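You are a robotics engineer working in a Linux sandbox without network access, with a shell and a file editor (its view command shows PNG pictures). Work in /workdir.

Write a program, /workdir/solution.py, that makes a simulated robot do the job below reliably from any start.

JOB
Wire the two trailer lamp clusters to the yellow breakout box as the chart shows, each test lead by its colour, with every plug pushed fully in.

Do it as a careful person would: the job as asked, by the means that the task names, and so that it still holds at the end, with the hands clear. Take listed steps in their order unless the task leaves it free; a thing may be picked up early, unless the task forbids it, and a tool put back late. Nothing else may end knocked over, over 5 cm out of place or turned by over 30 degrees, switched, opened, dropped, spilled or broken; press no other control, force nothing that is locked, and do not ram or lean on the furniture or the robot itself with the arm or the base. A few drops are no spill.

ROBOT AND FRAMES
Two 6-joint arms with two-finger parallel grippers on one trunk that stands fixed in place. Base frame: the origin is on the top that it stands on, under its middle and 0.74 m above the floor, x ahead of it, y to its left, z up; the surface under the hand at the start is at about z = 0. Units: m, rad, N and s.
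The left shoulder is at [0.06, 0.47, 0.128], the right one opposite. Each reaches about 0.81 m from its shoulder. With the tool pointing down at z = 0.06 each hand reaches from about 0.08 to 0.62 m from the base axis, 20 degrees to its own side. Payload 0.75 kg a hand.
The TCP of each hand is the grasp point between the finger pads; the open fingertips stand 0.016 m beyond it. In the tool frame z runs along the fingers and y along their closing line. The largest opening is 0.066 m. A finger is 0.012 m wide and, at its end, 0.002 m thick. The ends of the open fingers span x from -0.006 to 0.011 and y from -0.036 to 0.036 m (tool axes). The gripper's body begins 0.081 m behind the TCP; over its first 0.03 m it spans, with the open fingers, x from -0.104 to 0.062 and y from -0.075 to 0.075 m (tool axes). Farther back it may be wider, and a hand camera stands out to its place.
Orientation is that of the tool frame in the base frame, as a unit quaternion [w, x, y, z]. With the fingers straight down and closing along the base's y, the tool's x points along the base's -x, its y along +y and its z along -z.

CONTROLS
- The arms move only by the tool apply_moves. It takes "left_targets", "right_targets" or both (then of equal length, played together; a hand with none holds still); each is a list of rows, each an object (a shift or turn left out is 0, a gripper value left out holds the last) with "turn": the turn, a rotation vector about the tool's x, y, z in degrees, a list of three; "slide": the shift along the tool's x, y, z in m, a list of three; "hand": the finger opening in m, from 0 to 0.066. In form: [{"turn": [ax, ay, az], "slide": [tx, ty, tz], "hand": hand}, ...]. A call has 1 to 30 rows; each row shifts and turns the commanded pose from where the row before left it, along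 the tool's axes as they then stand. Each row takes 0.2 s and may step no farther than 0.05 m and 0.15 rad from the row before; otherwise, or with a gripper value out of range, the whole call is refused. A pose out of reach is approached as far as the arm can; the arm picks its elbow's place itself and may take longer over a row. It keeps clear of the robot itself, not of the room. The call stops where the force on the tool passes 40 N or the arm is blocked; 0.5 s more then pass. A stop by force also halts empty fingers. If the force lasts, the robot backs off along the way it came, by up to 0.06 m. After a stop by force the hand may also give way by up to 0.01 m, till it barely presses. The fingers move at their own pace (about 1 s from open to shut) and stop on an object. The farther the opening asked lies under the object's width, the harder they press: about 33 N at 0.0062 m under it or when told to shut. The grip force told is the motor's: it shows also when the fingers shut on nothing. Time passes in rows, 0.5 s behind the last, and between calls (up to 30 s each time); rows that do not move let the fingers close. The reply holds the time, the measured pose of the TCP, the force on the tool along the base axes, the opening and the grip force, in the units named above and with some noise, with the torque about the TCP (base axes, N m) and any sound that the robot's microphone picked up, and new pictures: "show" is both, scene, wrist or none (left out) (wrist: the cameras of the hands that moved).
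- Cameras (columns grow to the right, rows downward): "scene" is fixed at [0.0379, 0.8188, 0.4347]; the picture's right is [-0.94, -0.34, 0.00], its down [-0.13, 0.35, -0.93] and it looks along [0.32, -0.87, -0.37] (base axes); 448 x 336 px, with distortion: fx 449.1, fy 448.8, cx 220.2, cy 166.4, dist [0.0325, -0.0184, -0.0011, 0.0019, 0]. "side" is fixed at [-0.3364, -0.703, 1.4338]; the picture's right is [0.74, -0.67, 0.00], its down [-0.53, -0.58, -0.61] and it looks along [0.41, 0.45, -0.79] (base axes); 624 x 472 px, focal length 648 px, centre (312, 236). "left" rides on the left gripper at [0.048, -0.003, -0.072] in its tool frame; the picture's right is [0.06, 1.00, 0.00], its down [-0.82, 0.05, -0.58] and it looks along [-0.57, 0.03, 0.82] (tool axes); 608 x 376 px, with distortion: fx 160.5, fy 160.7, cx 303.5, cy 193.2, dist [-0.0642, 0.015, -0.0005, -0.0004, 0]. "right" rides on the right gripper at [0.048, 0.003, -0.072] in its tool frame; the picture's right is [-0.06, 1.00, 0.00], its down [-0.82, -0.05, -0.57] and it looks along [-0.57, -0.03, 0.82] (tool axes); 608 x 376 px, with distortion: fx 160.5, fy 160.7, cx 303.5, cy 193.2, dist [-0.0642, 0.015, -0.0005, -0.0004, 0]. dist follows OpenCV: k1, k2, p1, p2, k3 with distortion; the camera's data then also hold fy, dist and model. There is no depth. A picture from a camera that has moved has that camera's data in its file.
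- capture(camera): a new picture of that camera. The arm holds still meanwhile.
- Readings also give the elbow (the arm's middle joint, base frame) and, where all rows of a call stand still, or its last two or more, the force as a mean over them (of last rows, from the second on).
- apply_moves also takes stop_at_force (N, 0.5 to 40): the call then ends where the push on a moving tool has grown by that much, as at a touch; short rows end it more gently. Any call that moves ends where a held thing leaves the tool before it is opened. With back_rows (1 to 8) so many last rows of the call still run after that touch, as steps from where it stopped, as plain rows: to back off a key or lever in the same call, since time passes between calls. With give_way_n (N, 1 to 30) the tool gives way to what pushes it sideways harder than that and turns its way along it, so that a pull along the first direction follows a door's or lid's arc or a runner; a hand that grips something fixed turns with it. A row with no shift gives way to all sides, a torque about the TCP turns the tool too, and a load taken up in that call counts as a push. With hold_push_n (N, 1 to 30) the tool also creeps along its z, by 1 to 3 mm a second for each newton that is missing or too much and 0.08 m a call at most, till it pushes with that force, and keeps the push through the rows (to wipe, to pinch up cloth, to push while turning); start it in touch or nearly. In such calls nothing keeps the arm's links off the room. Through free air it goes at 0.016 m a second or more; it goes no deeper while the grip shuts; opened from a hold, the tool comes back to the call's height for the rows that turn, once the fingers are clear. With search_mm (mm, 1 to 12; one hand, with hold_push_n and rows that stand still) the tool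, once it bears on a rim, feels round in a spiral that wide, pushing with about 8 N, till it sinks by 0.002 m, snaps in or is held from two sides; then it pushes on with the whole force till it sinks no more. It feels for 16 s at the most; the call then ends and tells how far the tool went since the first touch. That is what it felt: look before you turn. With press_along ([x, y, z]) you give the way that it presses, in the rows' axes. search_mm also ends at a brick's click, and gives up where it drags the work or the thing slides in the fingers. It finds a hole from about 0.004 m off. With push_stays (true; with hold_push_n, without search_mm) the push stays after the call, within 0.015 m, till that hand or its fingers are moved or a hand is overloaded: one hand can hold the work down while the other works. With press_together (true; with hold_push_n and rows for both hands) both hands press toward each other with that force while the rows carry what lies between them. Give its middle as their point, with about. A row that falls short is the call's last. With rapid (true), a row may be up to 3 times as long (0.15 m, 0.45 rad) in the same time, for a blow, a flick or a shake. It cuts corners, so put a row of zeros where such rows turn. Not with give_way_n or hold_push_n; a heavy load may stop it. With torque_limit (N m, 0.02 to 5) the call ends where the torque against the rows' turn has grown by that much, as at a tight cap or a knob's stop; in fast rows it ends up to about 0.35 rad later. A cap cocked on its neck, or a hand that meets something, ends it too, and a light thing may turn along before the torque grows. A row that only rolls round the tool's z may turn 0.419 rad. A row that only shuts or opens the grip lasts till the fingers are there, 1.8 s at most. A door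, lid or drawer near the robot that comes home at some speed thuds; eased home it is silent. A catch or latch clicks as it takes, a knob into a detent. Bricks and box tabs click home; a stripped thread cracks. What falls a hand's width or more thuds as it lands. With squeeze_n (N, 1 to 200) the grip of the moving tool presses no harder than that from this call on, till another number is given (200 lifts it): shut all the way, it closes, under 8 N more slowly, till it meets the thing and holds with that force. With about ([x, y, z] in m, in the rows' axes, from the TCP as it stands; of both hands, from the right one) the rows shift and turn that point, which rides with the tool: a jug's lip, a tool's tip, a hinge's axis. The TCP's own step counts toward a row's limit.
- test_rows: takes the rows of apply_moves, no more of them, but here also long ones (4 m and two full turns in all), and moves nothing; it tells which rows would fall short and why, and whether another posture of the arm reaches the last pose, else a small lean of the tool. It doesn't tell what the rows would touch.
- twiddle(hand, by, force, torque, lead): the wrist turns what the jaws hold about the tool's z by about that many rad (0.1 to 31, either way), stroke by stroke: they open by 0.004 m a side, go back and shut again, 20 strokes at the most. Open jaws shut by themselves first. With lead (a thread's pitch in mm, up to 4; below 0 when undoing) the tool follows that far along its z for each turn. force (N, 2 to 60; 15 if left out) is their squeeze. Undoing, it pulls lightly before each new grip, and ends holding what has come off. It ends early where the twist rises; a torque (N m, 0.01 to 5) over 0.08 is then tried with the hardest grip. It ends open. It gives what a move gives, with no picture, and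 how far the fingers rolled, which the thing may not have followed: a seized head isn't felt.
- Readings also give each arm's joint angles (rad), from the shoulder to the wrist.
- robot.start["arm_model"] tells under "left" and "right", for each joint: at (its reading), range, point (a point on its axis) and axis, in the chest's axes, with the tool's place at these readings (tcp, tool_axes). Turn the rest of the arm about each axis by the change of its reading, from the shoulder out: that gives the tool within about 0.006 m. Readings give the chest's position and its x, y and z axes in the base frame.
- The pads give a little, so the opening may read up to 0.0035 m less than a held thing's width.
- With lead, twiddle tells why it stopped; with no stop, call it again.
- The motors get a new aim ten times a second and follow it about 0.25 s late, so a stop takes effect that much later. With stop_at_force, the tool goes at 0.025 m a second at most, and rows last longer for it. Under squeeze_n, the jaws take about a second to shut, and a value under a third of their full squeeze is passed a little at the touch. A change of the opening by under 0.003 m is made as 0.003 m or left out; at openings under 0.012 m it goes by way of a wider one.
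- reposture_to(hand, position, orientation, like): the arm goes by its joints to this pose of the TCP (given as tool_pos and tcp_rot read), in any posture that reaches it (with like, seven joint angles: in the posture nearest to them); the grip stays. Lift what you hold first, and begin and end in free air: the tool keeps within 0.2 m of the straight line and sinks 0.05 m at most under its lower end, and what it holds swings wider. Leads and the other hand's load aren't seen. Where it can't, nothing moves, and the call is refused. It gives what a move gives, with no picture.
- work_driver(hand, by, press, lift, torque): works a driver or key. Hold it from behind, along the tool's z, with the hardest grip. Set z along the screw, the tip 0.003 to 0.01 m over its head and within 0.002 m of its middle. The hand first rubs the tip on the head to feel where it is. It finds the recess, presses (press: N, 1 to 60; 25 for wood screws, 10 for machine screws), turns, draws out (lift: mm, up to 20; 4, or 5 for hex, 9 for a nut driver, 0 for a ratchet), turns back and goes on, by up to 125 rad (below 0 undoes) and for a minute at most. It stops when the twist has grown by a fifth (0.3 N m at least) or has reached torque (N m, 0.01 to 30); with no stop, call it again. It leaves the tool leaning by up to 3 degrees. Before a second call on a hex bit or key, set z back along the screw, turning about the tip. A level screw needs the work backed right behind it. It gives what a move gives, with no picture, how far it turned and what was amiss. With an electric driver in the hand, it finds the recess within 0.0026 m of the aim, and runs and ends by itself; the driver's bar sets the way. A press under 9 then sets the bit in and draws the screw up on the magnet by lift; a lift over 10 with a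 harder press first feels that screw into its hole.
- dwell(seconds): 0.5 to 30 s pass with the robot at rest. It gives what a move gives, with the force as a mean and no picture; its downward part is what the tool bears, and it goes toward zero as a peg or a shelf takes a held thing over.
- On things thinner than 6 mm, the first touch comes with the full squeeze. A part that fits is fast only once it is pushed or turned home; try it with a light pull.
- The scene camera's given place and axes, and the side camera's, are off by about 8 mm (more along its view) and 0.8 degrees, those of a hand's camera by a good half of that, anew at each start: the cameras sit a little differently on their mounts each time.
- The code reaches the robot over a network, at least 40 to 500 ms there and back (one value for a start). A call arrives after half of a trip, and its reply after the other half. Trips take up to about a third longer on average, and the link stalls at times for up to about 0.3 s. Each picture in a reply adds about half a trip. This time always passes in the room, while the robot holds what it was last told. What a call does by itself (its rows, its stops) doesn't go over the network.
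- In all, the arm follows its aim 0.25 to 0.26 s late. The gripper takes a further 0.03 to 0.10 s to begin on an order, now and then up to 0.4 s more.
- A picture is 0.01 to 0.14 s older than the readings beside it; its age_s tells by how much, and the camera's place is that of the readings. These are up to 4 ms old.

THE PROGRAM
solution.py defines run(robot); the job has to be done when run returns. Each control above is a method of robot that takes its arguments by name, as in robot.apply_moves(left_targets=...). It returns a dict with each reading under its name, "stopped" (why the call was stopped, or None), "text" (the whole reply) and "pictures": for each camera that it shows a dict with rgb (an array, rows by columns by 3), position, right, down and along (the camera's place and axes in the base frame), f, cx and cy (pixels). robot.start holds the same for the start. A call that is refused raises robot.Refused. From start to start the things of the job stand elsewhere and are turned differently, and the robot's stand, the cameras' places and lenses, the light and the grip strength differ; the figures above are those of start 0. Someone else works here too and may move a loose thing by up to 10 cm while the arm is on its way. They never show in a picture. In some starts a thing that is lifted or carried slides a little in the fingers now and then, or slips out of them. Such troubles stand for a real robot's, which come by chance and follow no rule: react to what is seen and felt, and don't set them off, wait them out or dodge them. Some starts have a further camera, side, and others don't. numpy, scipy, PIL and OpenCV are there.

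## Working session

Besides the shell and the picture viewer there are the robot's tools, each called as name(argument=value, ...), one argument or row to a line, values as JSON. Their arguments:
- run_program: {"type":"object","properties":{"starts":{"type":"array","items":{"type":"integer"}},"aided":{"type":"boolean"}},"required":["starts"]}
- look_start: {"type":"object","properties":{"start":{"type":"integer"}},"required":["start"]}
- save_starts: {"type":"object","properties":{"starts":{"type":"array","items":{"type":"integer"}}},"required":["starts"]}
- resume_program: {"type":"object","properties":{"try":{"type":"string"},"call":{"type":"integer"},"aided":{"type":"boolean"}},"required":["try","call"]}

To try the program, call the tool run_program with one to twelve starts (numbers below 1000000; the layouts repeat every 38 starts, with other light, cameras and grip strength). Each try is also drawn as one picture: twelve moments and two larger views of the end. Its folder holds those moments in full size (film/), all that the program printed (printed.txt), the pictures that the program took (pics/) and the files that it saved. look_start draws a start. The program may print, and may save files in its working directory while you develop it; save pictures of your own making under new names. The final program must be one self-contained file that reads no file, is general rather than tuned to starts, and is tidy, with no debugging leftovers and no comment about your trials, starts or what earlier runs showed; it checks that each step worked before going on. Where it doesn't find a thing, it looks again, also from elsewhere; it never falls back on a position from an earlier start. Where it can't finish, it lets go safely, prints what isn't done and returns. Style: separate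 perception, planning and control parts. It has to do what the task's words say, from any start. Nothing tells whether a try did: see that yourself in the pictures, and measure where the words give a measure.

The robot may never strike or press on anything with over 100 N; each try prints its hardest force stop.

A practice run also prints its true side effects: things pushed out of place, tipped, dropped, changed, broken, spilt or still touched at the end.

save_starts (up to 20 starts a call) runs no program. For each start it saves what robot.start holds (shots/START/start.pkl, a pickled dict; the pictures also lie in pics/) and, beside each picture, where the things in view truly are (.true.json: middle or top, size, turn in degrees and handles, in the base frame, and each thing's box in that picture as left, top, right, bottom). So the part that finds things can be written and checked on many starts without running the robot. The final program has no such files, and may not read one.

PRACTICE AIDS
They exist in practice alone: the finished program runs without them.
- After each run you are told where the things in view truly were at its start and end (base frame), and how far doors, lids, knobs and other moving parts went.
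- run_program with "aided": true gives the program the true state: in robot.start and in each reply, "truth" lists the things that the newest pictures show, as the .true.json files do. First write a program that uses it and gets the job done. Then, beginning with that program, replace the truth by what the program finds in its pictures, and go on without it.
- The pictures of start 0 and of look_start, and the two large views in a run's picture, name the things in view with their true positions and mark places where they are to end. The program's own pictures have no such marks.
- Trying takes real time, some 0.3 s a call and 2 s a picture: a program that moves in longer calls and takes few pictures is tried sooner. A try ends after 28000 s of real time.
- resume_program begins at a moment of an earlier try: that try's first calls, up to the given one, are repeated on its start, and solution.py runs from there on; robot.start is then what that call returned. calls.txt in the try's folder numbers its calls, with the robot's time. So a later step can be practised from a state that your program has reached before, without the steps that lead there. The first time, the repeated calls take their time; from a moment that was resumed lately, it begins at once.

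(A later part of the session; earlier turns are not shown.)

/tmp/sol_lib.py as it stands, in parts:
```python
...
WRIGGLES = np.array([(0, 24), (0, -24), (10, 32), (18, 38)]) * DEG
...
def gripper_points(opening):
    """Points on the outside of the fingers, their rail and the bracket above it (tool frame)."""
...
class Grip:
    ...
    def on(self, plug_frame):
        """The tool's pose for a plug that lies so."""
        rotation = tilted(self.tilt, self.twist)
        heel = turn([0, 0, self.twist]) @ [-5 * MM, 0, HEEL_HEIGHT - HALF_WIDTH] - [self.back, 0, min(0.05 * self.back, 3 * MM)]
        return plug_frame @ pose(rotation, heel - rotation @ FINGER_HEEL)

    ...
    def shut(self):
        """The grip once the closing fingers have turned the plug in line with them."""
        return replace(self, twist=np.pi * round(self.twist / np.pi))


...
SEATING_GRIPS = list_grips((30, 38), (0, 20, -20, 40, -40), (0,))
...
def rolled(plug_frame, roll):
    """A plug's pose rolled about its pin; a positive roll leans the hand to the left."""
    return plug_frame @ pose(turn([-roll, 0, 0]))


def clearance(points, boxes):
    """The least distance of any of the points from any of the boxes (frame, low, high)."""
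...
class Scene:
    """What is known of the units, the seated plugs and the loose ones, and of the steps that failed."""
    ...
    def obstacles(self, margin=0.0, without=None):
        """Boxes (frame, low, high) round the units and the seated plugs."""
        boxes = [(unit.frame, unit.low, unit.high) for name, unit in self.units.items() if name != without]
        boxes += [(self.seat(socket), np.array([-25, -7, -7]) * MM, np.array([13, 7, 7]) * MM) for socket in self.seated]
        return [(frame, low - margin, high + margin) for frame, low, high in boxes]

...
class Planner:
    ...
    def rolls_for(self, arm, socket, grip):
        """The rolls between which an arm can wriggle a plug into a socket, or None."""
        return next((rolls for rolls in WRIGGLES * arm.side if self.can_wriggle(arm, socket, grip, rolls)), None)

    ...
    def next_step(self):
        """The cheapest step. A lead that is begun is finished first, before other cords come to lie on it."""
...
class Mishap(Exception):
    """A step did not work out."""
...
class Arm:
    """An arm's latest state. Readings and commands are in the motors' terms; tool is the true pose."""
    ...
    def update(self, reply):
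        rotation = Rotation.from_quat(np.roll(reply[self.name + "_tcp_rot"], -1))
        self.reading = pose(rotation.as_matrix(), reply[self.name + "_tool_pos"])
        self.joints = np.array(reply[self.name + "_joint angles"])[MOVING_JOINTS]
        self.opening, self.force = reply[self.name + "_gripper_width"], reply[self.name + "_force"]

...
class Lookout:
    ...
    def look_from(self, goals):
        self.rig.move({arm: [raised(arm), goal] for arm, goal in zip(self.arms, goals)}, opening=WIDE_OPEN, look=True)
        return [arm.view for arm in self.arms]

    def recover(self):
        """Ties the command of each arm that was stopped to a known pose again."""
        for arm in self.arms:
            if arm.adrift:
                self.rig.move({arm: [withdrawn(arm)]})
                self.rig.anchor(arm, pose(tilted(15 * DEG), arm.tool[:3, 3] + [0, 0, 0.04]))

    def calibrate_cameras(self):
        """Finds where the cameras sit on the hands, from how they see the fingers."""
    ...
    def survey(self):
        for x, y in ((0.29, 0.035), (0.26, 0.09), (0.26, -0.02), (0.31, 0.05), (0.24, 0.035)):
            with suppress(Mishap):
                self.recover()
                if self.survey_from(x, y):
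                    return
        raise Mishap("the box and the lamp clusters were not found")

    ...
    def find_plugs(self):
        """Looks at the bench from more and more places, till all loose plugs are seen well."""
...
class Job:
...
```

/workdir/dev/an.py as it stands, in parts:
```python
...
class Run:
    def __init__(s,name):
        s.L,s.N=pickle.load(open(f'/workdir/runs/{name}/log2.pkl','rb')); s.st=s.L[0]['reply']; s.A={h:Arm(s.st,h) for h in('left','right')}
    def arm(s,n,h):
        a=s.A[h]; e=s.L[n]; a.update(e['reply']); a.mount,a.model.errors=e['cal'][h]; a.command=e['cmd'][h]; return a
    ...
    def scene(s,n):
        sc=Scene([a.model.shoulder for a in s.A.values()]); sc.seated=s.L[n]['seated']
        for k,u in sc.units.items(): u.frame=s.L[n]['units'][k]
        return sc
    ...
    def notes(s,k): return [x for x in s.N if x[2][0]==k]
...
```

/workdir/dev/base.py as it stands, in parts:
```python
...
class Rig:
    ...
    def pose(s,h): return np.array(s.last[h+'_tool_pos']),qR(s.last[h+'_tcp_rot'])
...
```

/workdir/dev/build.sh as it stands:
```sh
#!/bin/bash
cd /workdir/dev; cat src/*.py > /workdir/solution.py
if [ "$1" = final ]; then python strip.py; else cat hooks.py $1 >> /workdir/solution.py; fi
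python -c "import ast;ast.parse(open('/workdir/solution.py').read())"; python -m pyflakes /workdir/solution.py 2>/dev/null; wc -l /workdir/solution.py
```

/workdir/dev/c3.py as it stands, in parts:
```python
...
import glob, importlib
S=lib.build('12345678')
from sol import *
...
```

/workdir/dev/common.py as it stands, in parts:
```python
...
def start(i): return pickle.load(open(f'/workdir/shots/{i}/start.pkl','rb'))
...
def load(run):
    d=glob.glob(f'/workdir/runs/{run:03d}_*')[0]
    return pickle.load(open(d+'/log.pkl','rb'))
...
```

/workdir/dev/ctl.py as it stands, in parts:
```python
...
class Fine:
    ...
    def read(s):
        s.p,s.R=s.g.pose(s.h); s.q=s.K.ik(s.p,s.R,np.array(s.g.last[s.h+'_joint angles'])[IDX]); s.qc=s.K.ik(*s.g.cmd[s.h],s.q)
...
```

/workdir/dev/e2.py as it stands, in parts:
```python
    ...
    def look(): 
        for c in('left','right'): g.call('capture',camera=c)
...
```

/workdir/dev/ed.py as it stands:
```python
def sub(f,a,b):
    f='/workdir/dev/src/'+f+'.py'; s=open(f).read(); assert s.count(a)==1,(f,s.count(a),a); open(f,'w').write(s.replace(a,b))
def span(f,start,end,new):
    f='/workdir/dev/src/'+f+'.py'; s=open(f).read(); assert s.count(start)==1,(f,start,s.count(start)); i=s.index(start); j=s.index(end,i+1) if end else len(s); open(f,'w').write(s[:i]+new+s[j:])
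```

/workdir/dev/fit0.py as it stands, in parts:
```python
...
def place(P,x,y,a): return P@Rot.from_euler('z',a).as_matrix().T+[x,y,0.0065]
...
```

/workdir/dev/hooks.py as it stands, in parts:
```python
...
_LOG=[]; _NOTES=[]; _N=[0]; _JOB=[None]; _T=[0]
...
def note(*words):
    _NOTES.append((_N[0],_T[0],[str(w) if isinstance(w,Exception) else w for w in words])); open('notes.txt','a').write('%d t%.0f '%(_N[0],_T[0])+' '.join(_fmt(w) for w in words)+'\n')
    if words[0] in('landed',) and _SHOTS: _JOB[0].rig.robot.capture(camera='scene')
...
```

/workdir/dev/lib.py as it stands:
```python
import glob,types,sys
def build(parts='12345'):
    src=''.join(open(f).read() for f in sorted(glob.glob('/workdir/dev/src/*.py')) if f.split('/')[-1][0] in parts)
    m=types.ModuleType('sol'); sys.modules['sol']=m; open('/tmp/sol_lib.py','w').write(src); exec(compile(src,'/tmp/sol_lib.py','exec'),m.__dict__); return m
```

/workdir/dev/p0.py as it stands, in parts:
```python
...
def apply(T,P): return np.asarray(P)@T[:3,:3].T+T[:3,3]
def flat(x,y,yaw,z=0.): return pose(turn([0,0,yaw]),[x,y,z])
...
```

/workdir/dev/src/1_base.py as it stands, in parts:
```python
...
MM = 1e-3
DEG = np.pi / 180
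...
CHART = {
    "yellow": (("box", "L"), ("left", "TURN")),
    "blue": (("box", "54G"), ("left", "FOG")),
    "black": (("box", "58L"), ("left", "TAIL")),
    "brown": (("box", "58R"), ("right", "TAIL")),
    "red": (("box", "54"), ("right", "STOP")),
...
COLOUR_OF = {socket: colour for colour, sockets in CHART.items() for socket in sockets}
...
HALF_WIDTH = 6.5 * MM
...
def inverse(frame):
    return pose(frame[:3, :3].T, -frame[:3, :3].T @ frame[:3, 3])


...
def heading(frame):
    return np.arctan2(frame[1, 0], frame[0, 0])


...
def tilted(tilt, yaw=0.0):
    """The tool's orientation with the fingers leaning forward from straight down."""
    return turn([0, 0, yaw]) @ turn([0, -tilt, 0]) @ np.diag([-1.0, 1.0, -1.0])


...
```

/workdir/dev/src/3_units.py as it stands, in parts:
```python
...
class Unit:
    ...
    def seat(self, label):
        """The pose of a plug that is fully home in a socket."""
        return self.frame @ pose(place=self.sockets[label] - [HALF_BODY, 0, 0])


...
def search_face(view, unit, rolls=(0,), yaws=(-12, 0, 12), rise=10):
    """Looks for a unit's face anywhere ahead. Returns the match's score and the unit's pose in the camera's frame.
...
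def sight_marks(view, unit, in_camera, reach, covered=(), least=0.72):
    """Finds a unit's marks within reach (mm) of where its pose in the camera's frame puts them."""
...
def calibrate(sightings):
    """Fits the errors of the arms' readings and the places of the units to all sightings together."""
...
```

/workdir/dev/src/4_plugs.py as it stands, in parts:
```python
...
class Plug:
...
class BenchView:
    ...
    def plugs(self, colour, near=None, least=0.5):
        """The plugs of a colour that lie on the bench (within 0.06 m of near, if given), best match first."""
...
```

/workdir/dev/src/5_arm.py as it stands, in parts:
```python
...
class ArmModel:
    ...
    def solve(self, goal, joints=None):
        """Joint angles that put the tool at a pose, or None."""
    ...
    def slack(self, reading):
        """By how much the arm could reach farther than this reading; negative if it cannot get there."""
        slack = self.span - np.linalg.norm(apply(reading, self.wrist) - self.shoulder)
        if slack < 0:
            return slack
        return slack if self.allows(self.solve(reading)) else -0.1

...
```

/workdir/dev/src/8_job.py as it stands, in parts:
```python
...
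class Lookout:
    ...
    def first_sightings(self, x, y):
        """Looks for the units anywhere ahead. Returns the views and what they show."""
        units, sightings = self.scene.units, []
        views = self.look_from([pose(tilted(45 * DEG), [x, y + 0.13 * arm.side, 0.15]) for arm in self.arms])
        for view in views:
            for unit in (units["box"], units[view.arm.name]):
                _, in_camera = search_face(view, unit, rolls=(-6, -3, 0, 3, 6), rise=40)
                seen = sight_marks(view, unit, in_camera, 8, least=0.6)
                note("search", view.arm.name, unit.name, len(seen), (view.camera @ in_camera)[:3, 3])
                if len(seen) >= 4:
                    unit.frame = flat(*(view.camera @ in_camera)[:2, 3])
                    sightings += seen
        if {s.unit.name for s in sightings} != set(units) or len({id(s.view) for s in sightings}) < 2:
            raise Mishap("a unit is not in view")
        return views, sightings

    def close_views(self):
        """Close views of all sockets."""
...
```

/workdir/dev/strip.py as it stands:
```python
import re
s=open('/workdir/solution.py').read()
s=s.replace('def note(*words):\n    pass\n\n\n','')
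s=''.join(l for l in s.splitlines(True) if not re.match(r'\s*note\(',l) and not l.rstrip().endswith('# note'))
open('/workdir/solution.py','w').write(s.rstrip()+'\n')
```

View /workdir/runs/048_start1018/film.png

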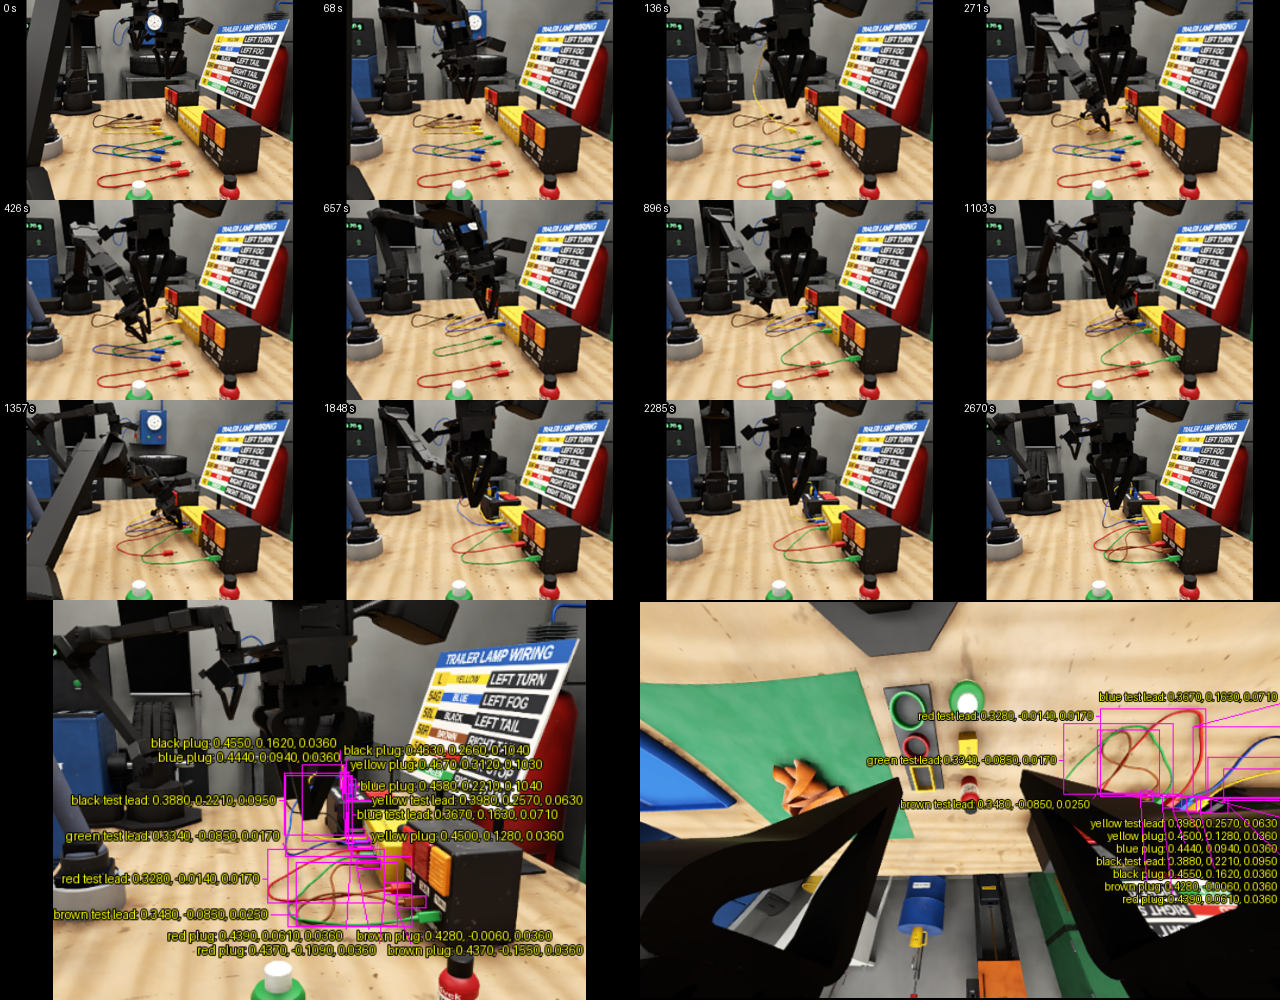

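View /workdir/runs/048_start1020/film.png

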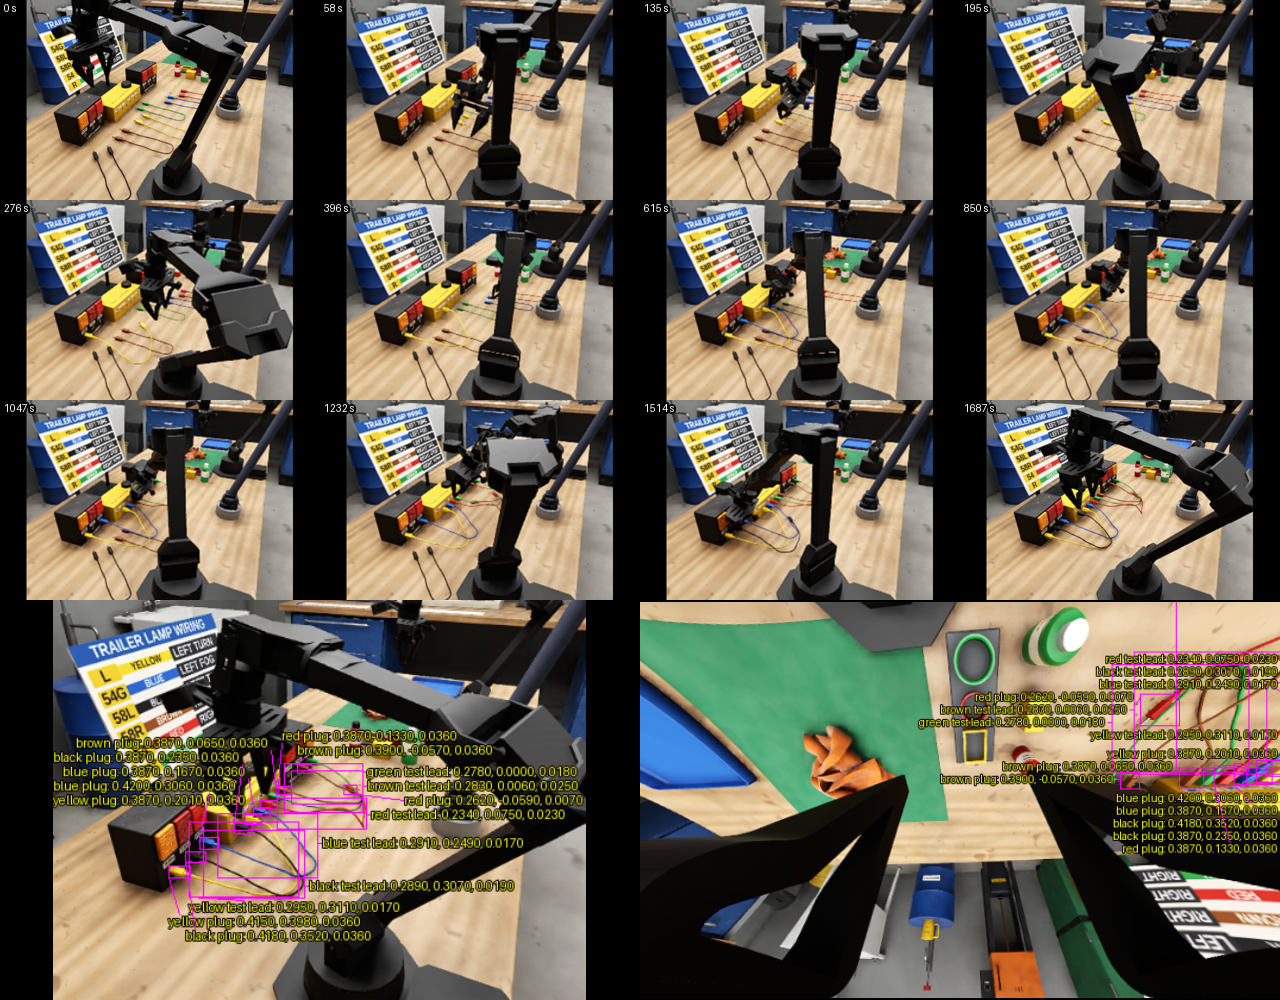

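```bash
cd /workdir; ls runs/*/log2.pkl | wc -l; ls -la runs/*/log2.pkl | tail -5; python - <<'E'
for s in (1017,1018,1020): print(s, s%38)
E
grep -l "" runs/0{33,34,35,37,38,39,42,43}_start{29,30,32,67,68,70}/printed.txt 2>/dev/null | while read f; do echo $f; tail -1 $f; done
```

```text
25
-rw-r--r-- 1 agent agent 12994474 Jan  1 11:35 runs/032_start9/log2.pkl
-rw-r--r-- 1 agent agent 32977871 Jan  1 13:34 runs/034_start22/log2.pkl
-rw-r--r-- 1 agent agent 23165968 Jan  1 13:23 runs/034_start34/log2.pkl
-rw-r--r-- 1 agent agent  9104817 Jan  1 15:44 runs/036_start3/log2.pkl
-rw-r--r-- 1 agent agent 12979940 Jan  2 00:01 runs/041_start36/log2.pkl
1017 29
1018 30
1020 32
runs/033_start32/printed.txt
seated 12 steps 14 pushes 12 mishaps 2 calls 698 t 985.8 cpu 97
runs/037_start29/printed.txt
Trying anew: the blue plug is not held well.
runs/038_start29/printed.txt
seated 12 steps 15 pushes 14 mishaps 3 calls 914 t 1613.6 cpu 147
runs/038_start30/printed.txt
seated 12 steps 12 pushes 12 mishaps 0 calls 761 t 1099.2 cpu 100
runs/043_start70/printed.txt
seated 12 steps 16 pushes 13 mishaps 3 calls 863 t 1377.1 cpu 134
```

```bash
cd /workdir/dev; cat > d1.py <<'E'
from an import *
S=lib.build('12345678'); from sol import *
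np.set_printoptions(precision=3)
st=start(32); arms=[Arm(st,h) for h in('left','right')]
sc=Scene([a.model.shoulder for a in arms]); print(sc.shoulders)
sc.units['box'].frame=flat(0.399,0.15); sc.units['left'].frame=flat(0.43,0.353,3*DEG); sc.units['right'].frame=flat(0.402,-0.058,-6*DEG)
pl=Planner(sc,arms)
for seated in ({('box','54')},set(COLOUR_OF)-{('right','STOP')}):
    sc.seated=seated
    for a in arms:
        for g in SEATING_GRIPS[:2]:
            out=[]
            for rolls in WRIGGLES*a.side:
                tools=[g.shut.on(rolled(sc.seat(('right','STOP')),r)) for r in rolls]
                out.append([(round(a.model.slack(t)/MM),round(clearance(apply(t,gripper_points(2*HALF_WIDTH)),sc.obstacles(without='right'))/MM),None if a.model.solve(t) is None else round(a.model.solve(t)[4],2)) for t in tools])
            print(a.name,round(g.tilt/DEG),pl.rolls_for(a,('right','STOP'),g),str(out).replace('np.float64',''))
    sc.plugs=[Plug('red',flat(0.262,-0.059,-25*DEG,HALF_WIDTH),0.8)]
    s=pl.next_step(); print(s and (s.arm.name,s.grip,s.rolls,s.spot))
E
python d1.py; grep -n -E "STEP|plugs" ../runs/043_start70/notes.txt | cut -c1-170 | head -50
```

```text
[[ 0.06  0.47]
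 [ 0.06 -0.47]]
left 30 [0.    0.419] [[(74, 29, (1.02)), (139, 7, (0.45))], [(74, 29, (1.02)), (11, 46, (1.6))], [(101, 20, (0.78)), (159, 5, (0.25))], [(123, 12, (0.59)), (173, 4, (0.1))]]
left 38 [0.    0.419] [[(90, 30, (0.94)), (151, 15, (0.44))], [(90, 30, (0.94)), (30, 46, (1.44))], [(116, 23, (0.73)), (170, 14, (0.28))], [(136, 18, (0.56)), (183, 12, (0.2))]]
right 30 [-0.    -0.419] [[(74, 29, (1.12)), (146, 46, (0.54))], [(74, 29, (1.12)), (-100, 7, (1.77))], [(104, 37, (0.88)), (169, 46, (0.36))], [(129, 43, (0.69)), (186, 46, (0.24))]]
right 38 [-0.    -0.419] [[(84, 30, (1.09)), (152, 46, (0.6))], [(84, 30, (1.09)), (19, 15, (1.61))], [(113, 38, (0.88)), (174, 46, (0.47))], [(136, 44, (0.71)), (189, 46, (0.4))]]
('right', Grip(tilt=0.5235987755982988, twist=0.0, back=0.0), array([-0.   , -0.419]), None)
left 30 [0.    0.419] [[(74, 21, (1.02)), (139, 7, (0.45))], [(74, 21, (1.02)), (11, 9, (1.6))], [(101, 20, (0.78)), (159, 5, (0.25))], [(123, 12, (0.59)), (173, 4, (0.1))]]
left 38 [0.    0.419] [[(90, 21, (0.94)), (151, 15, (0.44))], [(90, 21, (0.94)), (30, 11, (1.44))], [(116, 23, (0.73)), (170, 11, (0.28))], [(136, 18, (0.56)), (183, 4, (0.2))]]
right 30 [-0.    -0.419] [[(74, 21, (1.12)), (146, 9, (0.54))], [(74, 21, (1.12)), (-100, 7, (1.77))], [(104, 17, (0.88)), (169, 7, (0.36))], [(129, 12, (0.69)), (186, 3, (0.24))]]
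right 38 [-0.    -0.419] [[(84, 21, (1.09)), (152, 11, (0.6))], [(84, 21, (1.09)), (19, 15, (1.61))], [(113, 16, (0.88)), (174, 5, (0.47))], [(136, 13, (0.71)), (189, 1, (0.4))]]
('right', Grip(tilt=0.5235987755982988, twist=0.0, back=0.0), array([-0.   , -0.419]), None)
8:16 t61 plugs 2 ((yel,31,22,-8,0.802),(yel,31,17,-8,0.79),(blu,27,3,7,0.83),(blu,27,-2,5,0.826),(bla,33,40,-37,0.743),(bla,36,44,-35,0.639),(bro,34,29,0,0.854),(bro,34,3
9:16 t61 STEP yellow left (left,TURN) (0.315,0.22) -8 (30,0,0) (0,24) 0.0847 0 (0.288,0.206)
23:96 t206 plugs 6 ((yel,29,23,-30,0.797),(blu,27,3,5,0.866),(blu,27,-2,5,0.816),(bla,36,44,-37,0.783),(bro,34,29,1,0.844),(bro,34,34,3,0.837),(red,23,-6,8,0.838),(red,23
24:96 t206 STEP yellow left (box,L) (0.294,0.23) -30 (30,0,0) (0,-24) -20 0 False
35:144 t277 plugs 2 ((blu,27,-2,5,0.825),(blu,27,3,6,0.822),(bla,36,44,-35,0.718),(bla,33,40,-38,0.718),(bro,34,29,1,0.843),(bro,33,34,2,0.824),(red,23,-6,8,0.774),(red,2
36:144 t277 STEP blue left (left,FOG) (0.272,-0.0225) 5 (30,0,0) (10,32) 0.285 0.00104 (0.287,0.176)
50:220 t400 plugs 2 ((blu,29,15,-58,0.847),(bla,33,40,-35,0.702),(bla,36,44,-34,0.636),(bro,34,29,1,0.844),(bro,33,34,2,0.803),(red,23,-6,8,0.779),(red,23,-11,9,0.728),(g
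51:220 t400 STEP blue left (box,54G) (0.291,0.152) -58 (30,20,0) (0,-24) -19 0.0345 False
62:264 t465 plugs 2 ((bla,33,40,-35,0.668),(bla,36,44,-33,0.629),(bro,34,29,2,0.864),(bro,34,34,2,0.811),(red,23,-6,8,0.787),(red,23,-11,9,0.749),(gre,36,8,0,0.837),(gre,
63:264 t465 STEP green right (right,TURN) (0.356,0.078) 0 (30,0,0) (-0,-24) 0.22 0 (0.288,0.0558)
77:343 t591 plugs 2 ((bla,33,40,-35,0.662),(bla,36,44,-37,0.656),(bro,34,29,2,0.859),(bro,34,34,2,0.799),(red,23,-6,8,0.771),(red,23,-11,10,0.716),(gre,29,2,17,0.864))
78:343 t591 STEP green left (box,R) (0.288,0.0225) 17 (30,0,0) (0,24) -20 0 False
89:398 t672 plugs 2 ((bla,36,44,-35,0.689),(bla,33,40,-37,0.673),(bro,34,29,1,0.86),(bro,33,34,2,0.819),(red,23,-7,18,0.687),(red,23,-6,6,0.649))
90:398 t672 STEP brown left (box,58R) (0.335,0.336) 2 (30,0,0) (0,24) 0.263 0 (0.303,-0.0344)
104:468 t785 plugs 2 ((bla,33,40,-37,0.692),(bla,36,44,-35,0.655),(bro,31,-0,-2,0.849),(red,23,-7,16,0.674),(red,23,-6,8,0.654))
105:468 t785 STEP brown right (right,TAIL) (0.314,-0.0025) -2 (30,0,0) (-0,-24) -20 0 False
116:516 t854 plugs 4 ((bla,33,40,-39,0.77),(bla,36,44,-37,0.735),(red,23,-7,15,0.697),(red,23,-6,8,0.666))
117:516 t854 STEP black left (left,TAIL) (0.359,0.44) -37 (30,0,0) (0,24) 0.454 0.00313 (0.242,0.205)
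137:609 t996 plugs 2 ((bla,25,21,-55,0.792),(red,24,-7,16,0.682),(red,23,-6,8,0.664))
138:609 t996 STEP black left (box,58L) (0.252,0.213) -55 (30,20,0) (0,-24) -19.7 0 False
149:667 t1082 plugs 2 ((red,23,-7,17,0.683),(red,23,-6,8,0.646))
150:667 t1082 STEP red left (box,54) (0.234,-0.071) 17 (30,-20,0) (0,-24) 0.53 0.00522 (0.303,-0.014)
156:682 t1108 plugs 2 ((red,24,-8,12,0.688),(red,23,-6,8,0.681))
157:682 t1108 STEP red left (box,54) (0.239,-0.078) 12 (38,-20,0) (0,24) 2.58 0.00731 (0.288,-0.00397)
163:697 t1133 plugs 2 ((red,24,-7,14,0.675),(red,23,-6,6,0.65))
164:697 t1133 STEP red right (box,54) (0.239,-0.0715) 14 (30,0,0) (to,(0.243,0.096)) 7.61 0.00522 (0.288,-0.00397)
172:743 t1207 plugs 2 ((red,27,-0,-1,0.842),(red,23,10,37,0.814))
173:743 t1207 STEP red left (box,54) (0.273,-0.004) -1 (30,0,0) (0,-24) -19.6 0.0178 False
184:799 t1286 plugs 2 ((red,33,13,-42,0.845))
185:799 t1286 STEP red left (right,STOP) (0.326,0.131) -42 (30,0,0) (0,24) -20 0 False
191:814 t1309 plugs 2 ((red,35,12,-30,0.79))
192:814 t1309 STEP red left (right,STOP) (0.347,0.124) -30 (38,0,0) (0,24) -17.8 0.0115 False
```

```bash
cd /workdir/dev; grep -n "note(" src/*.py | cut -c1-220; grep -n "# note" src/*.py | cut -c1-200; cat > d2.py <<'E'
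import glob,re,collections
over={'brown':['black','yellow','blue'],'blue':['red','green','brown'],'yellow':['blue','black'],'green':['red','brown'],'black':['yellow'],'red':['green']}
T=collections.Counter(); C=collections.Counter()
for f in sorted(glob.glob('../runs/03[789]_*/notes.txt')+glob.glob('../runs/04[0-3]_*/notes.txt')):
    order=[]; cur=None; sn=collections.Counter()
    for l in open(f):
        w=l.split()
        if w[2]=='STEP':
            cur=w[3]
            if cur not in order: order.append(cur)
        if w[2]=='MISHAP' and 'caught' in l: sn[cur]+=1
    s=''
    for i,c in enumerate(order):
        k=sum(o in order[:i] for o in over[c]); T[c,k]+=1; C[c,k]+=sn[c]>0; s+=f' {c[:3]}{k}'+(f'!{sn[c]}' if sn[c] else '')
    if '!' in s: print(f.split('/')[2],s)
for k in sorted(T): print(k,C[k],'/',T[k])
E
python d2.py
```

```text
src/6_plan.py:395:        note("shaft", [cost(grip) for grip in grips])
src/7_control.py:131:                    note("snag", difference(arm.command, arm.reading) / MM, arm.force, arm.reading[:3, 3])
src/8_job.py:15:def note(*words):
src/8_job.py:71:                note("mount", arm.name, fits[arm][-1][1])
src/8_job.py:86:                note("search", view.arm.name, unit.name, len(seen), (view.camera @ in_camera)[:3, 3])
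src/8_job.py:123:        note("calibrated", len(sightings), np.sum(misfits < 1), [(*u.frame[:2, 3], heading(u.frame) / DEG) for u in self.scene.units.values()])
src/8_job.py:146:                note("refind", unit.name, counts, None if frame is None else (frame - unit.frame)[:2, 3] / MM)
src/8_job.py:167:        note("plugs", index + 1, [(p.colour[:3], *np.round(p.place * 100), round(heading(p.frame) / DEG), p.score) for p in scene.plugs])
src/8_job.py:176:            note("EMPTY" if any(kind == "ring" and (unit.name, label) in scene.seated for kind, label in marks) else "full", unit.name, agreed)
src/8_job.py:243:        note("aside", found and (found[0], found[1][:2, 3]))
src/8_job.py:260:            note("hover", seen and (seen.score, (seen.place - step.plug.place) / MM, wrap(heading(seen.frame) - heading(step.plug.frame)) / DEG))
src/8_job.py:279:        note("down", grip.back / MM, short / MM)
src/8_job.py:282:        note("grip", arm.opening / MM)
src/8_job.py:297:        note("aloft", arm.tool[:3, 3], difference(arm.command, arm.reading) / MM, arm.force)
src/8_job.py:301:        note("touch", arm.tool[:3, 3])
src/8_job.py:303:        note("landed", arm.tool[:3, 3])
src/8_job.py:330:            note("hold", arm.opening / MM, None if slip is None else slip / [MM, MM, DEG])
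src/8_job.py:344:            note("locate", agreed, (frame - unit.frame)[:3, 3] / MM, (heading(frame) - heading(unit.frame)) / DEG)
src/8_job.py:360:        note("near", (found - frame)[:3, 3] / MM, (apply(arm.tool, tip) - apply(frame, socket)) / MM)
src/8_job.py:373:        note("aim", back, error / MM, (arm.lead(tip) @ way - touch) / MM)
src/8_job.py:411:        note("push", " ".join(w for w in getattr(self, "trace", []) if w), f"{(start + push.advance) / MM:.1f}", "SNAP" if "snap" in self.rig.heard else "MISS")
src/8_job.py:431:            note("depth", depth / MM, longer / MM)
src/8_job.py:466:        note("STEP", step.plug.colour, step.arm.name, step.socket, step.plug.place, heading(step.plug.frame) / DEG, (step.grip.tilt / DEG, step.grip.twist / DEG, step.grip.back), step.rolls / DEG if step
src/8_job.py:487:                note("MISHAP", mishap)
src/8_job.py:384:        self.trace = [f"{start / MM:.1f}"]  # note
src/8_job.py:387:            self.trace.append(f"{force:.0f}:{depths[-1] / MM:.1f}" if index % 2 == 0 else "")  # note
037_start15  bro0!1 gre1 bla0 yel1 red1 blu3!2
037_start16  bro0!1 bla0 yel1 blu1
037_start29  bro0 bla0 yel1 blu1!1
037_start3  bro0!2 gre1 bla0 yel1 blu2 red1
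038_start29  bro0 bla0 yel1 blu1 gre1!1 red1
038_start36  bro0 bla0 yel1 blu1 gre1 red1!2
039_start36  bro0 bla0 yel1 blu1 red0!1 gre2!4
042_start42  yel0 blu0 gre0 bro2 bla1!1 red1
043_start59  yel0 blu0 gre0 red1 bla1 bro3!2
('black', 0) 0 / 28
('black', 1) 1 / 21
('blue', 0) 0 / 17
('blue', 1) 1 / 30
('blue', 2) 0 / 4
('blue', 3) 1 / 1
('brown', 0) 3 / 35
('brown', 2) 0 / 12
('brown', 3) 1 / 4
('green', 0) 0 / 18
('green', 1) 1 / 30
('green', 2) 1 / 1
('red', 0) 1 / 2
('red', 1) 1 / 46
('yellow', 0) 0 / 23
('yellow', 1) 0 / 28
```

save_starts(
  starts=[1017,1018,1020],
)

```text
shots/1017: start.pkl, pics/000_scene.true.json, pics/000_right.true.json, pics/000_left.true.json, pics/000_side.true.json
shots/1018: start.pkl, pics/000_scene.true.json, pics/000_right.true.json, pics/000_left.true.json, pics/000_side.true.json
shots/1020: start.pkl, pics/000_scene.true.json, pics/000_right.true.json, pics/000_left.true.json, pics/000_side.true.json
```

View /workdir/runs/048_start1017/film.png

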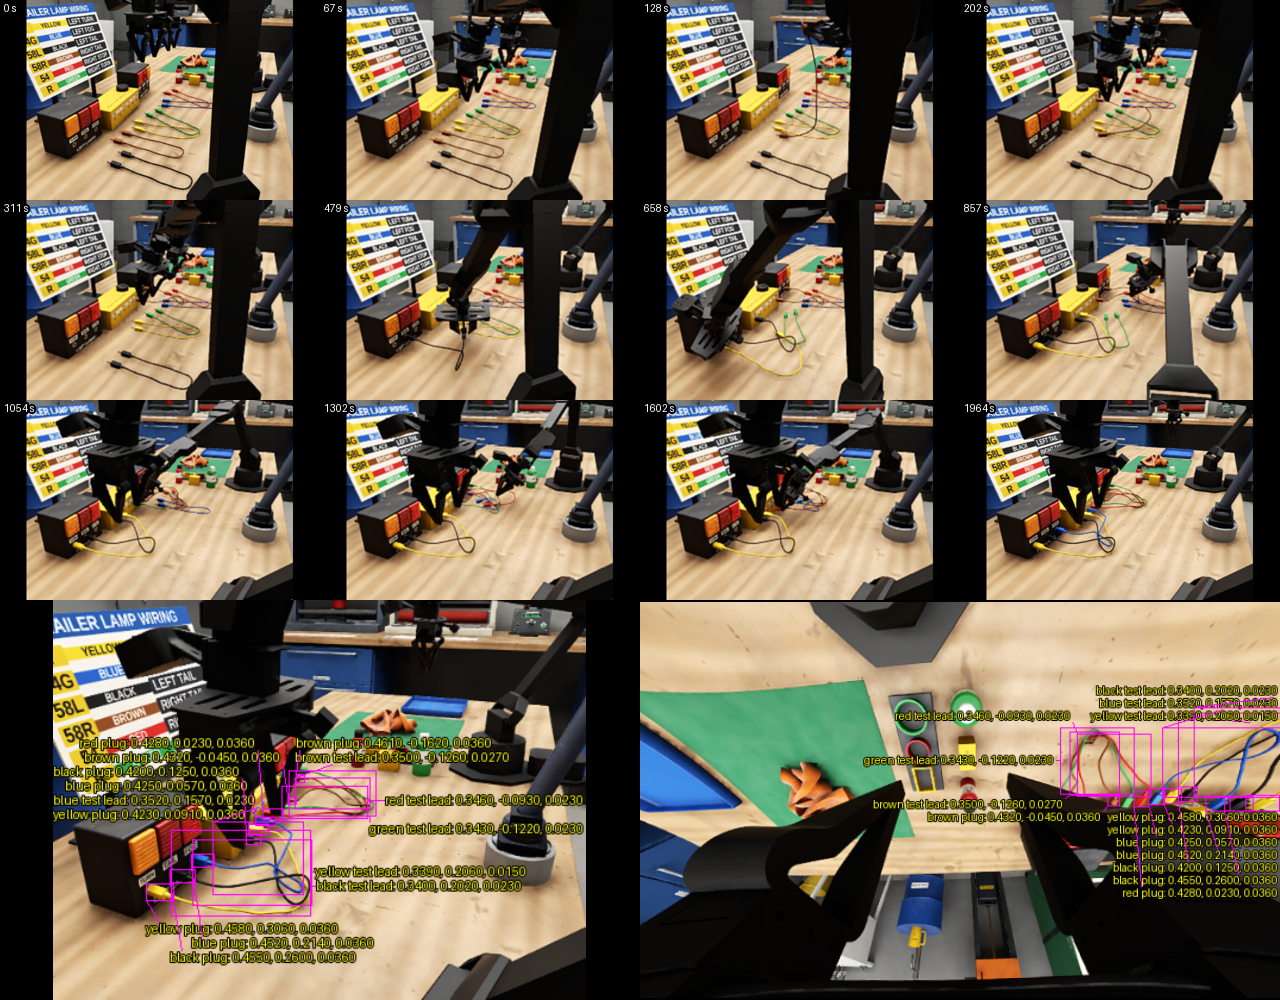

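```bash
cd /workdir/dev; cat >> hooks.py <<'E'
def restart(robot,start,seated):
    now=robot.start; robot.start=_pk.load(open(f'/workdir/shots/{start}/start.pkl','rb')); job=Job(robot); _LOG[0]['first']=robot.start
    for a in job.arms: a.update(now); a.command=a.reading
    job.scene.seated=set(seated); job.lookout.calibrate_cameras(); job.lookout.survey(); return job
def wired(*colours): return {s for c in colours for s in CHART[c]}
E
sed -i "s/s.st=s.L\[0\]\['reply'\];/s.st=s.L[0].get('first',s.L[0]['reply']);/" an.py
cat > x_red.py <<'E'
def _run(robot):
    job=restart(robot,1020,set(COLOUR_OF)-{('right','STOP')})
    job.lookout.find_plugs()
    for b in job.scene.benches: print([(p.place.round(3),round(heading(p.frame)/DEG),round(p.score,2)) for p in b.plugs('red',least=0.3)])
    print(job.planner.next_step())
E
./build.sh x_red.py
```

```text
2034 /workdir/solution.py
```

resume_program(
  try="048_start1020",
  call=814,
  aided=true,
)

```text
start 1020: the program crashed; ended at 1762 s after 22 calls; force stops 1, the hardest at 60 N; side effects: none; picture: runs/050_start1020/film.png
truly, at the start (base frame, m): yellow test lead middle [0.192, 0.211, 0.003]; yellow plug middle [0.313, 0.221, 0.007], turned -97.0 degrees; yellow plug middle [0.306, 0.171, 0.007], turned -97.0 degrees; blue test lead middle [0.151, -0.007, 0.003]; blue plug middle [0.267, 0.03, 0.007], turned -84.0 degrees; blue plug middle [0.272, -0.02, 0.007], turned -84.0 degrees; black test lead middle [0.246, 0.494, 0.003]; black plug middle [0.355, 0.443, 0.007], turned -127.0 degrees; black plug middle [0.325, 0.403, 0.007], turned -127.0 degrees; brown test lead middle [0.215, 0.31, 0.003]; brown plug middle [0.332, 0.34, 0.007], turned -88.0 degrees; brown plug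 middle [0.334, 0.29, 0.007], turned -88.0 degrees; red test lead middle [0.115, -0.099, 0.003]; red plug middle [0.229, -0.057, 0.007], turned -82.0 degrees; red plug middle [0.236, -0.107, 0.007], turned -82.0 degrees; green test lead middle [0.237, 0.108, 0.003]
truly, at the end (base frame, m): yellow test lead middle [0.295, 0.311, 0.017]; yellow plug middle [0.415, 0.398, 0.036], turned -87.0 degrees; yellow plug middle [0.387, 0.201, 0.036], turned -90.0 degrees; blue test lead middle [0.291, 0.249, 0.017]; blue plug middle [0.42, 0.306, 0.036], turned -87.0 degrees; blue plug middle [0.387, 0.167, 0.036], turned -90.0 degrees; black test lead middle [0.289, 0.307, 0.019]; black plug middle [0.418, 0.352, 0.036], turned -87.0 degrees; black plug middle [0.387, 0.235, 0.036], turned -91.0 degrees; brown test lead middle [0.283, 0.006, 0.025]; brown plug middle [0.39, -0.057, 0.036], turned -96.0 degrees; brown plug middle [0.387, 0.065, 0.036], turned -71.0 degrees; red test lead middle [0.234, 0.075, 0.023]; red plug middle [0.262, -0.059, 0.007], turned 65.0 degrees; red plug middle [0.387, 0.133, 0.036], turned -90.0 degrees; green test lead middle [0.278, 0.0, 0.018]
seated 11 steps 0 pushes 0 mishaps 0 calls 19 t 1760.8 cpu 37
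Traceback (most recent call last):
  File "solution.py", line 2012, in run
    try: _run(_Spy(robot))
         ~~~~^^^^^^^^^^^^^
  File "solution.py", line 2031, in _run
    job=restart(robot,1020,set(COLOUR_OF)-{('right','STOP')})
  File "solution.py", line 2028, in restart
    job.scene.seated=set(seated); job.lookout.calibrate_cameras(); job.lookout.survey(); return job
                                                                   ~~~~~~~~~~~~~~~~~~^^
  File "solution.py", line 1604, in survey
    raise Mishap("the box and the lamp clusters were not found")
<run_path>.Mishap: the box and the lamp clusters were not found
```

```bash
cd /workdir/dev; cut -c1-200 ../runs/050_start1020/notes.txt; cat > d3.py <<'E'
from an import *
R=Run('050_start1020')
for n,e in enumerate(R.L[1:],1):
    r=e['reply']; print(n,e['name'],r['left_tool_pos'],r['right_tool_pos'],r['left_force'],r['right_force'],list(e['pics']),r['stopped'] and r['stopped'][:60])
E
python d3.py
```

```text
6 t1697 mount left 0.934
6 t1697 mount right 0.86
7 t1704 search left box 6 (0.406,0.156,0.00559)
7 t1704 search left left 4 (0.43,-0.0774,-0.016)
7 t1704 search right box 3 (0.386,0.0881,0.00346)
7 t1704 search right right 5 (0.39,-0.0639,-0.000116)
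8 t1723 STOPPED stopped in row 5 (left hand): the arm was blocked (arm near the other arm); the commanded pose is now the measured one
13 t1733 search left box 7 (0.412,0.154,0.000658)
13 t1733 search left left 4 (0.387,-0.0305,0.00498)
13 t1733 search right box 6 (0.402,0.152,-0.008)
13 t1733 search right right 6 (0.399,-0.0633,-0.00713)
14 t1752 STOPPED stopped in row 5 (right hand): the force on the tool passed its limit at 60 N (the readings are from after the stop) (hand on the other arm); the commanded pose is now the measured on
1 reposture_to [0.2389, 0.2441, 0.2151] [0.2342, -0.3865, 0.2554] [-4.7, 7.4, -4.4] [4.7, 4.2, 4.8] [] None
2 reposture_to [0.2392, 0.2435, 0.2155] [0.2381, -0.2441, 0.2152] [-4.4, 6.3, -3.6] [-5.1, -6.7, -4.4] [] None
3 apply_moves [0.2199, 0.25, 0.1191] [0.2192, -0.2003, 0.1189] [0.2, -1.8, 3.9] [-0.5, 0.4, 4.6] [] None
4 apply_moves [0.22, 0.2501, 0.1189] [0.219, -0.2002, 0.1187] [0.4, -1.4, 4.0] [0.4, -0.5, 4.2] ['right', 'left'] None
5 apply_moves [0.2194, 0.2506, 0.118] [0.2194, -0.2003, 0.1176] [1.0, 0.3, 3.3] [1.3, 2.3, 2.7] [] None
6 apply_moves [0.2193, 0.2506, 0.1178] [0.2194, -0.2004, 0.1175] [0.6, -0.8, 4.1] [1.4, 1.1, 1.9] ['right', 'left'] None
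7 apply_moves [0.2893, 0.166, 0.1472] [0.2893, -0.0988, 0.143] [0.2, -0.2, 2.5] [-1.5, -10.7, -1.0] ['right', 'left'] None
8 apply_moves [0.302, 0.1108, 0.1281] [0.3026, -0.046, 0.1181] [3.0, -12.0, -1.9] [2.5, 13.4, -2.3] ['right', 'left'] stopped in row 5 (left hand): the arm was blocked (arm near 
9 apply_moves [0.2209, 0.1123, 0.2088] [0.2997, -0.0479, 0.1188] [0.5, 0.3, -7.4] [2.5, 14.1, -2.5] [] None
10 reposture_to [0.2199, 0.1152, 0.2403] [0.2997, -0.048, 0.119] [-3.4, 10.6, -6.6] [2.2, 12.3, -1.4] [] None
11 apply_moves [0.2195, 0.1148, 0.2406] [0.2096, -0.0505, 0.205] [-3.5, 10.6, -5.8] [0.3, 0.8, -5.4] [] None
12 reposture_to [0.2196, 0.1146, 0.2407] [0.2078, -0.0509, 0.2383] [-1.7, 9.0, -4.6] [-3.6, -14.1, -6.0] [] None
13 apply_moves [0.2581, 0.2206, 0.1444] [0.2607, -0.0413, 0.1474] [1.8, -10.4, -0.4] [-0.1, 2.8, 5.0] ['right', 'left'] None
14 apply_moves [0.2896, 0.1648, 0.1228] [0.3029, 0.0001, 0.1125] [2.1, -8.5, -2.5] [3.1, 13.9, -1.0] ['right', 'left'] stopped in row 5 (right hand): the force on the tool passed 
15 apply_moves [0.2056, 0.1582, 0.2091] [0.3001, 0.0013, 0.1122] [0.8, -0.9, -7.2] [2.7, 15.5, -1.0] [] None
16 reposture_to [0.2051, 0.1601, 0.2346] [0.3, 0.0012, 0.1123] [-0.6, -0.4, -6.8] [3.4, 13.9, -1.9] [] None
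17 apply_moves [0.2047, 0.1598, 0.2354] [0.2023, 0.0101, 0.1993] [0.4, -1.4, -6.0] [1.3, 1.6, -6.6] [] None
18 apply_moves [0.2048, 0.1598, 0.2359] [0.197, 0.0099, 0.2068] [0.2, -0.8, -4.9] [0.5, 1.8, -7.2] [] None
19 apply_moves [0.2048, 0.1595, 0.2363] [0.1969, 0.0097, 0.2073] [-0.7, -1.8, -4.4] [0.2, 1.8, -6.0] [] None
```

```bash
cd /workdir/dev; cat > e.py <<'E'
from ed import *
sub('8_job','''            raise Mishap("a unit is not in view")
''','''            raise Mishap("a unit is not in view")
        if np.diff([unit.frame[1, 3] for unit in units.values()]).max() > -0.1:
            raise Mishap("one unit was mistaken for another")
''')
E
python e.py
python - <<'E'
s=open('hooks.py').read()
i=s.index('def restart(')
s=s[:i]+'''def restart(robot,start,seated,frames):
    now=robot.start; robot.start=_pk.load(open(f'/workdir/shots/{start}/start.pkl','rb')); job=Job(robot); _LOG[0]['first']=robot.start
    for a in job.arms: a.update(now); a.command=a.reading
    job.scene.seated=set(seated); look=job.lookout; look.recover(); look.calibrate_cameras(); units=job.scene.units
    for u,f in zip(units.values(),frames): u.frame=flat(f[0],f[1],f[2]*DEG)
    x,y=frames[1][:2]; first=[]
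    views=look.look_from([pose(tilted(45*DEG),[x-0.14,y+0.11*a.side,0.15]) for a in job.arms])
    for v in views: first+=sight_marks(v,units['box'],search_face(v,units['box'],rolls=(-6,-3,0,3,6),rise=40)[1],8,seated,least=0.6)
    calibrate(first)
    for more,reach in ((look.close_views,12),(look.slant_views,12),(list,4)):
        views+=more(); s=[s for v,u in product(views,units.values()) for s in sight_marks(v,u,inverse(v.camera)@u.frame,reach,seated)]; calibrate(s)
    note('calibrated',len(s),[(*u.frame[:2,3],heading(u.frame)/DEG) for u in units.values()])
    return job
def wired(*colours): return {s for c in colours for s in CHART[c]}
'''
open('hooks.py','w').write(s)
E
sed -i "s/{('right','STOP')})/{('right','STOP')},[(0.43,0.353,3),(0.399,0.15,0),(0.402,-0.058,-6)])/" x_red.py; ./build.sh x_red.py
```

```text
2045 /workdir/solution.py
```

resume_program(
  try="048_start1020",
  call=814,
  aided=true,
)

```text
start 1020: the program ran to its end; ended at 1770 s after 24 calls; force stops 0; side effects: none; picture: runs/051_start1020/film.png
truly, at the start (base frame, m): yellow test lead middle [0.192, 0.211, 0.003]; yellow plug middle [0.313, 0.221, 0.007], turned -97.0 degrees; yellow plug middle [0.306, 0.171, 0.007], turned -97.0 degrees; blue test lead middle [0.151, -0.007, 0.003]; blue plug middle [0.267, 0.03, 0.007], turned -84.0 degrees; blue plug middle [0.272, -0.02, 0.007], turned -84.0 degrees; black test lead middle [0.246, 0.494, 0.003]; black plug middle [0.355, 0.443, 0.007], turned -127.0 degrees; black plug middle [0.325, 0.403, 0.007], turned -127.0 degrees; brown test lead middle [0.215, 0.31, 0.003]; brown plug middle [0.332, 0.34, 0.007], turned -88.0 degrees; brown plug middle [0.334, 0.29, 0.007], turned -88.0 degrees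; red test lead middle [0.115, -0.099, 0.003]; red plug middle [0.229, -0.057, 0.007], turned -82.0 degrees; red plug middle [0.236, -0.107, 0.007], turned -82.0 degrees; green test lead middle [0.237, 0.108, 0.003]
truly, at the end (base frame, m): yellow test lead middle [0.295, 0.311, 0.017]; yellow plug middle [0.415, 0.398, 0.036], turned -87.0 degrees; yellow plug middle [0.387, 0.201, 0.036], turned -90.0 degrees; blue test lead middle [0.291, 0.249, 0.017]; blue plug middle [0.42, 0.306, 0.036], turned -87.0 degrees; blue plug middle [0.387, 0.167, 0.036], turned -90.0 degrees; black test lead middle [0.289, 0.307, 0.019]; black plug middle [0.418, 0.352, 0.036], turned -87.0 degrees; black plug middle [0.387, 0.235, 0.036], turned -91.0 degrees; brown test lead middle [0.283, 0.006, 0.025]; brown plug middle [0.39, -0.057, 0.036], turned -96.0 degrees; brown plug middle [0.387, 0.065, 0.036], turned -71.0 degrees; red test lead middle [0.234, 0.075, 0.023]; red plug middle [0.262, -0.059, 0.007], turned 65.0 degrees; red plug middle [0.387, 0.133, 0.036], turned -90.0 degrees; green test lead middle [0.278, 0.0, 0.018]
[]
[(array([ 0.324, -0.287]), 93, 0.61), (array([ 0.336, -0.282]), 132, 0.61)]
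[]
[(array([ 0.334, -0.281]), 148, 0.62)]
[]
[(array([ 0.24 , -0.372]), 60, 0.53), (array([ 0.261, -0.06 ]), -29, 0.35)]
[]
[(array([ 0.256, -0.402]), 47, 0.62), (array([ 0.233, -0.406]), 147, 0.59), (array([ 0.382, -0.328]), -40, 0.59), (array([ 0.363, -0.348]), -64, 0.59), (array([ 0.327, -0.278]), 46, 0.59), (array([ 0.235, -0.37 ]), -159, 0.56)]
[(array([ 0.267, -0.061]), -66, 0.33)]
[(array([ 0.336, -0.282]), 126, 0.58)]
[]
[]
None
seated 11 steps 0 pushes 0 mishaps 0 calls 24 t 1769.6 cpu 27
```

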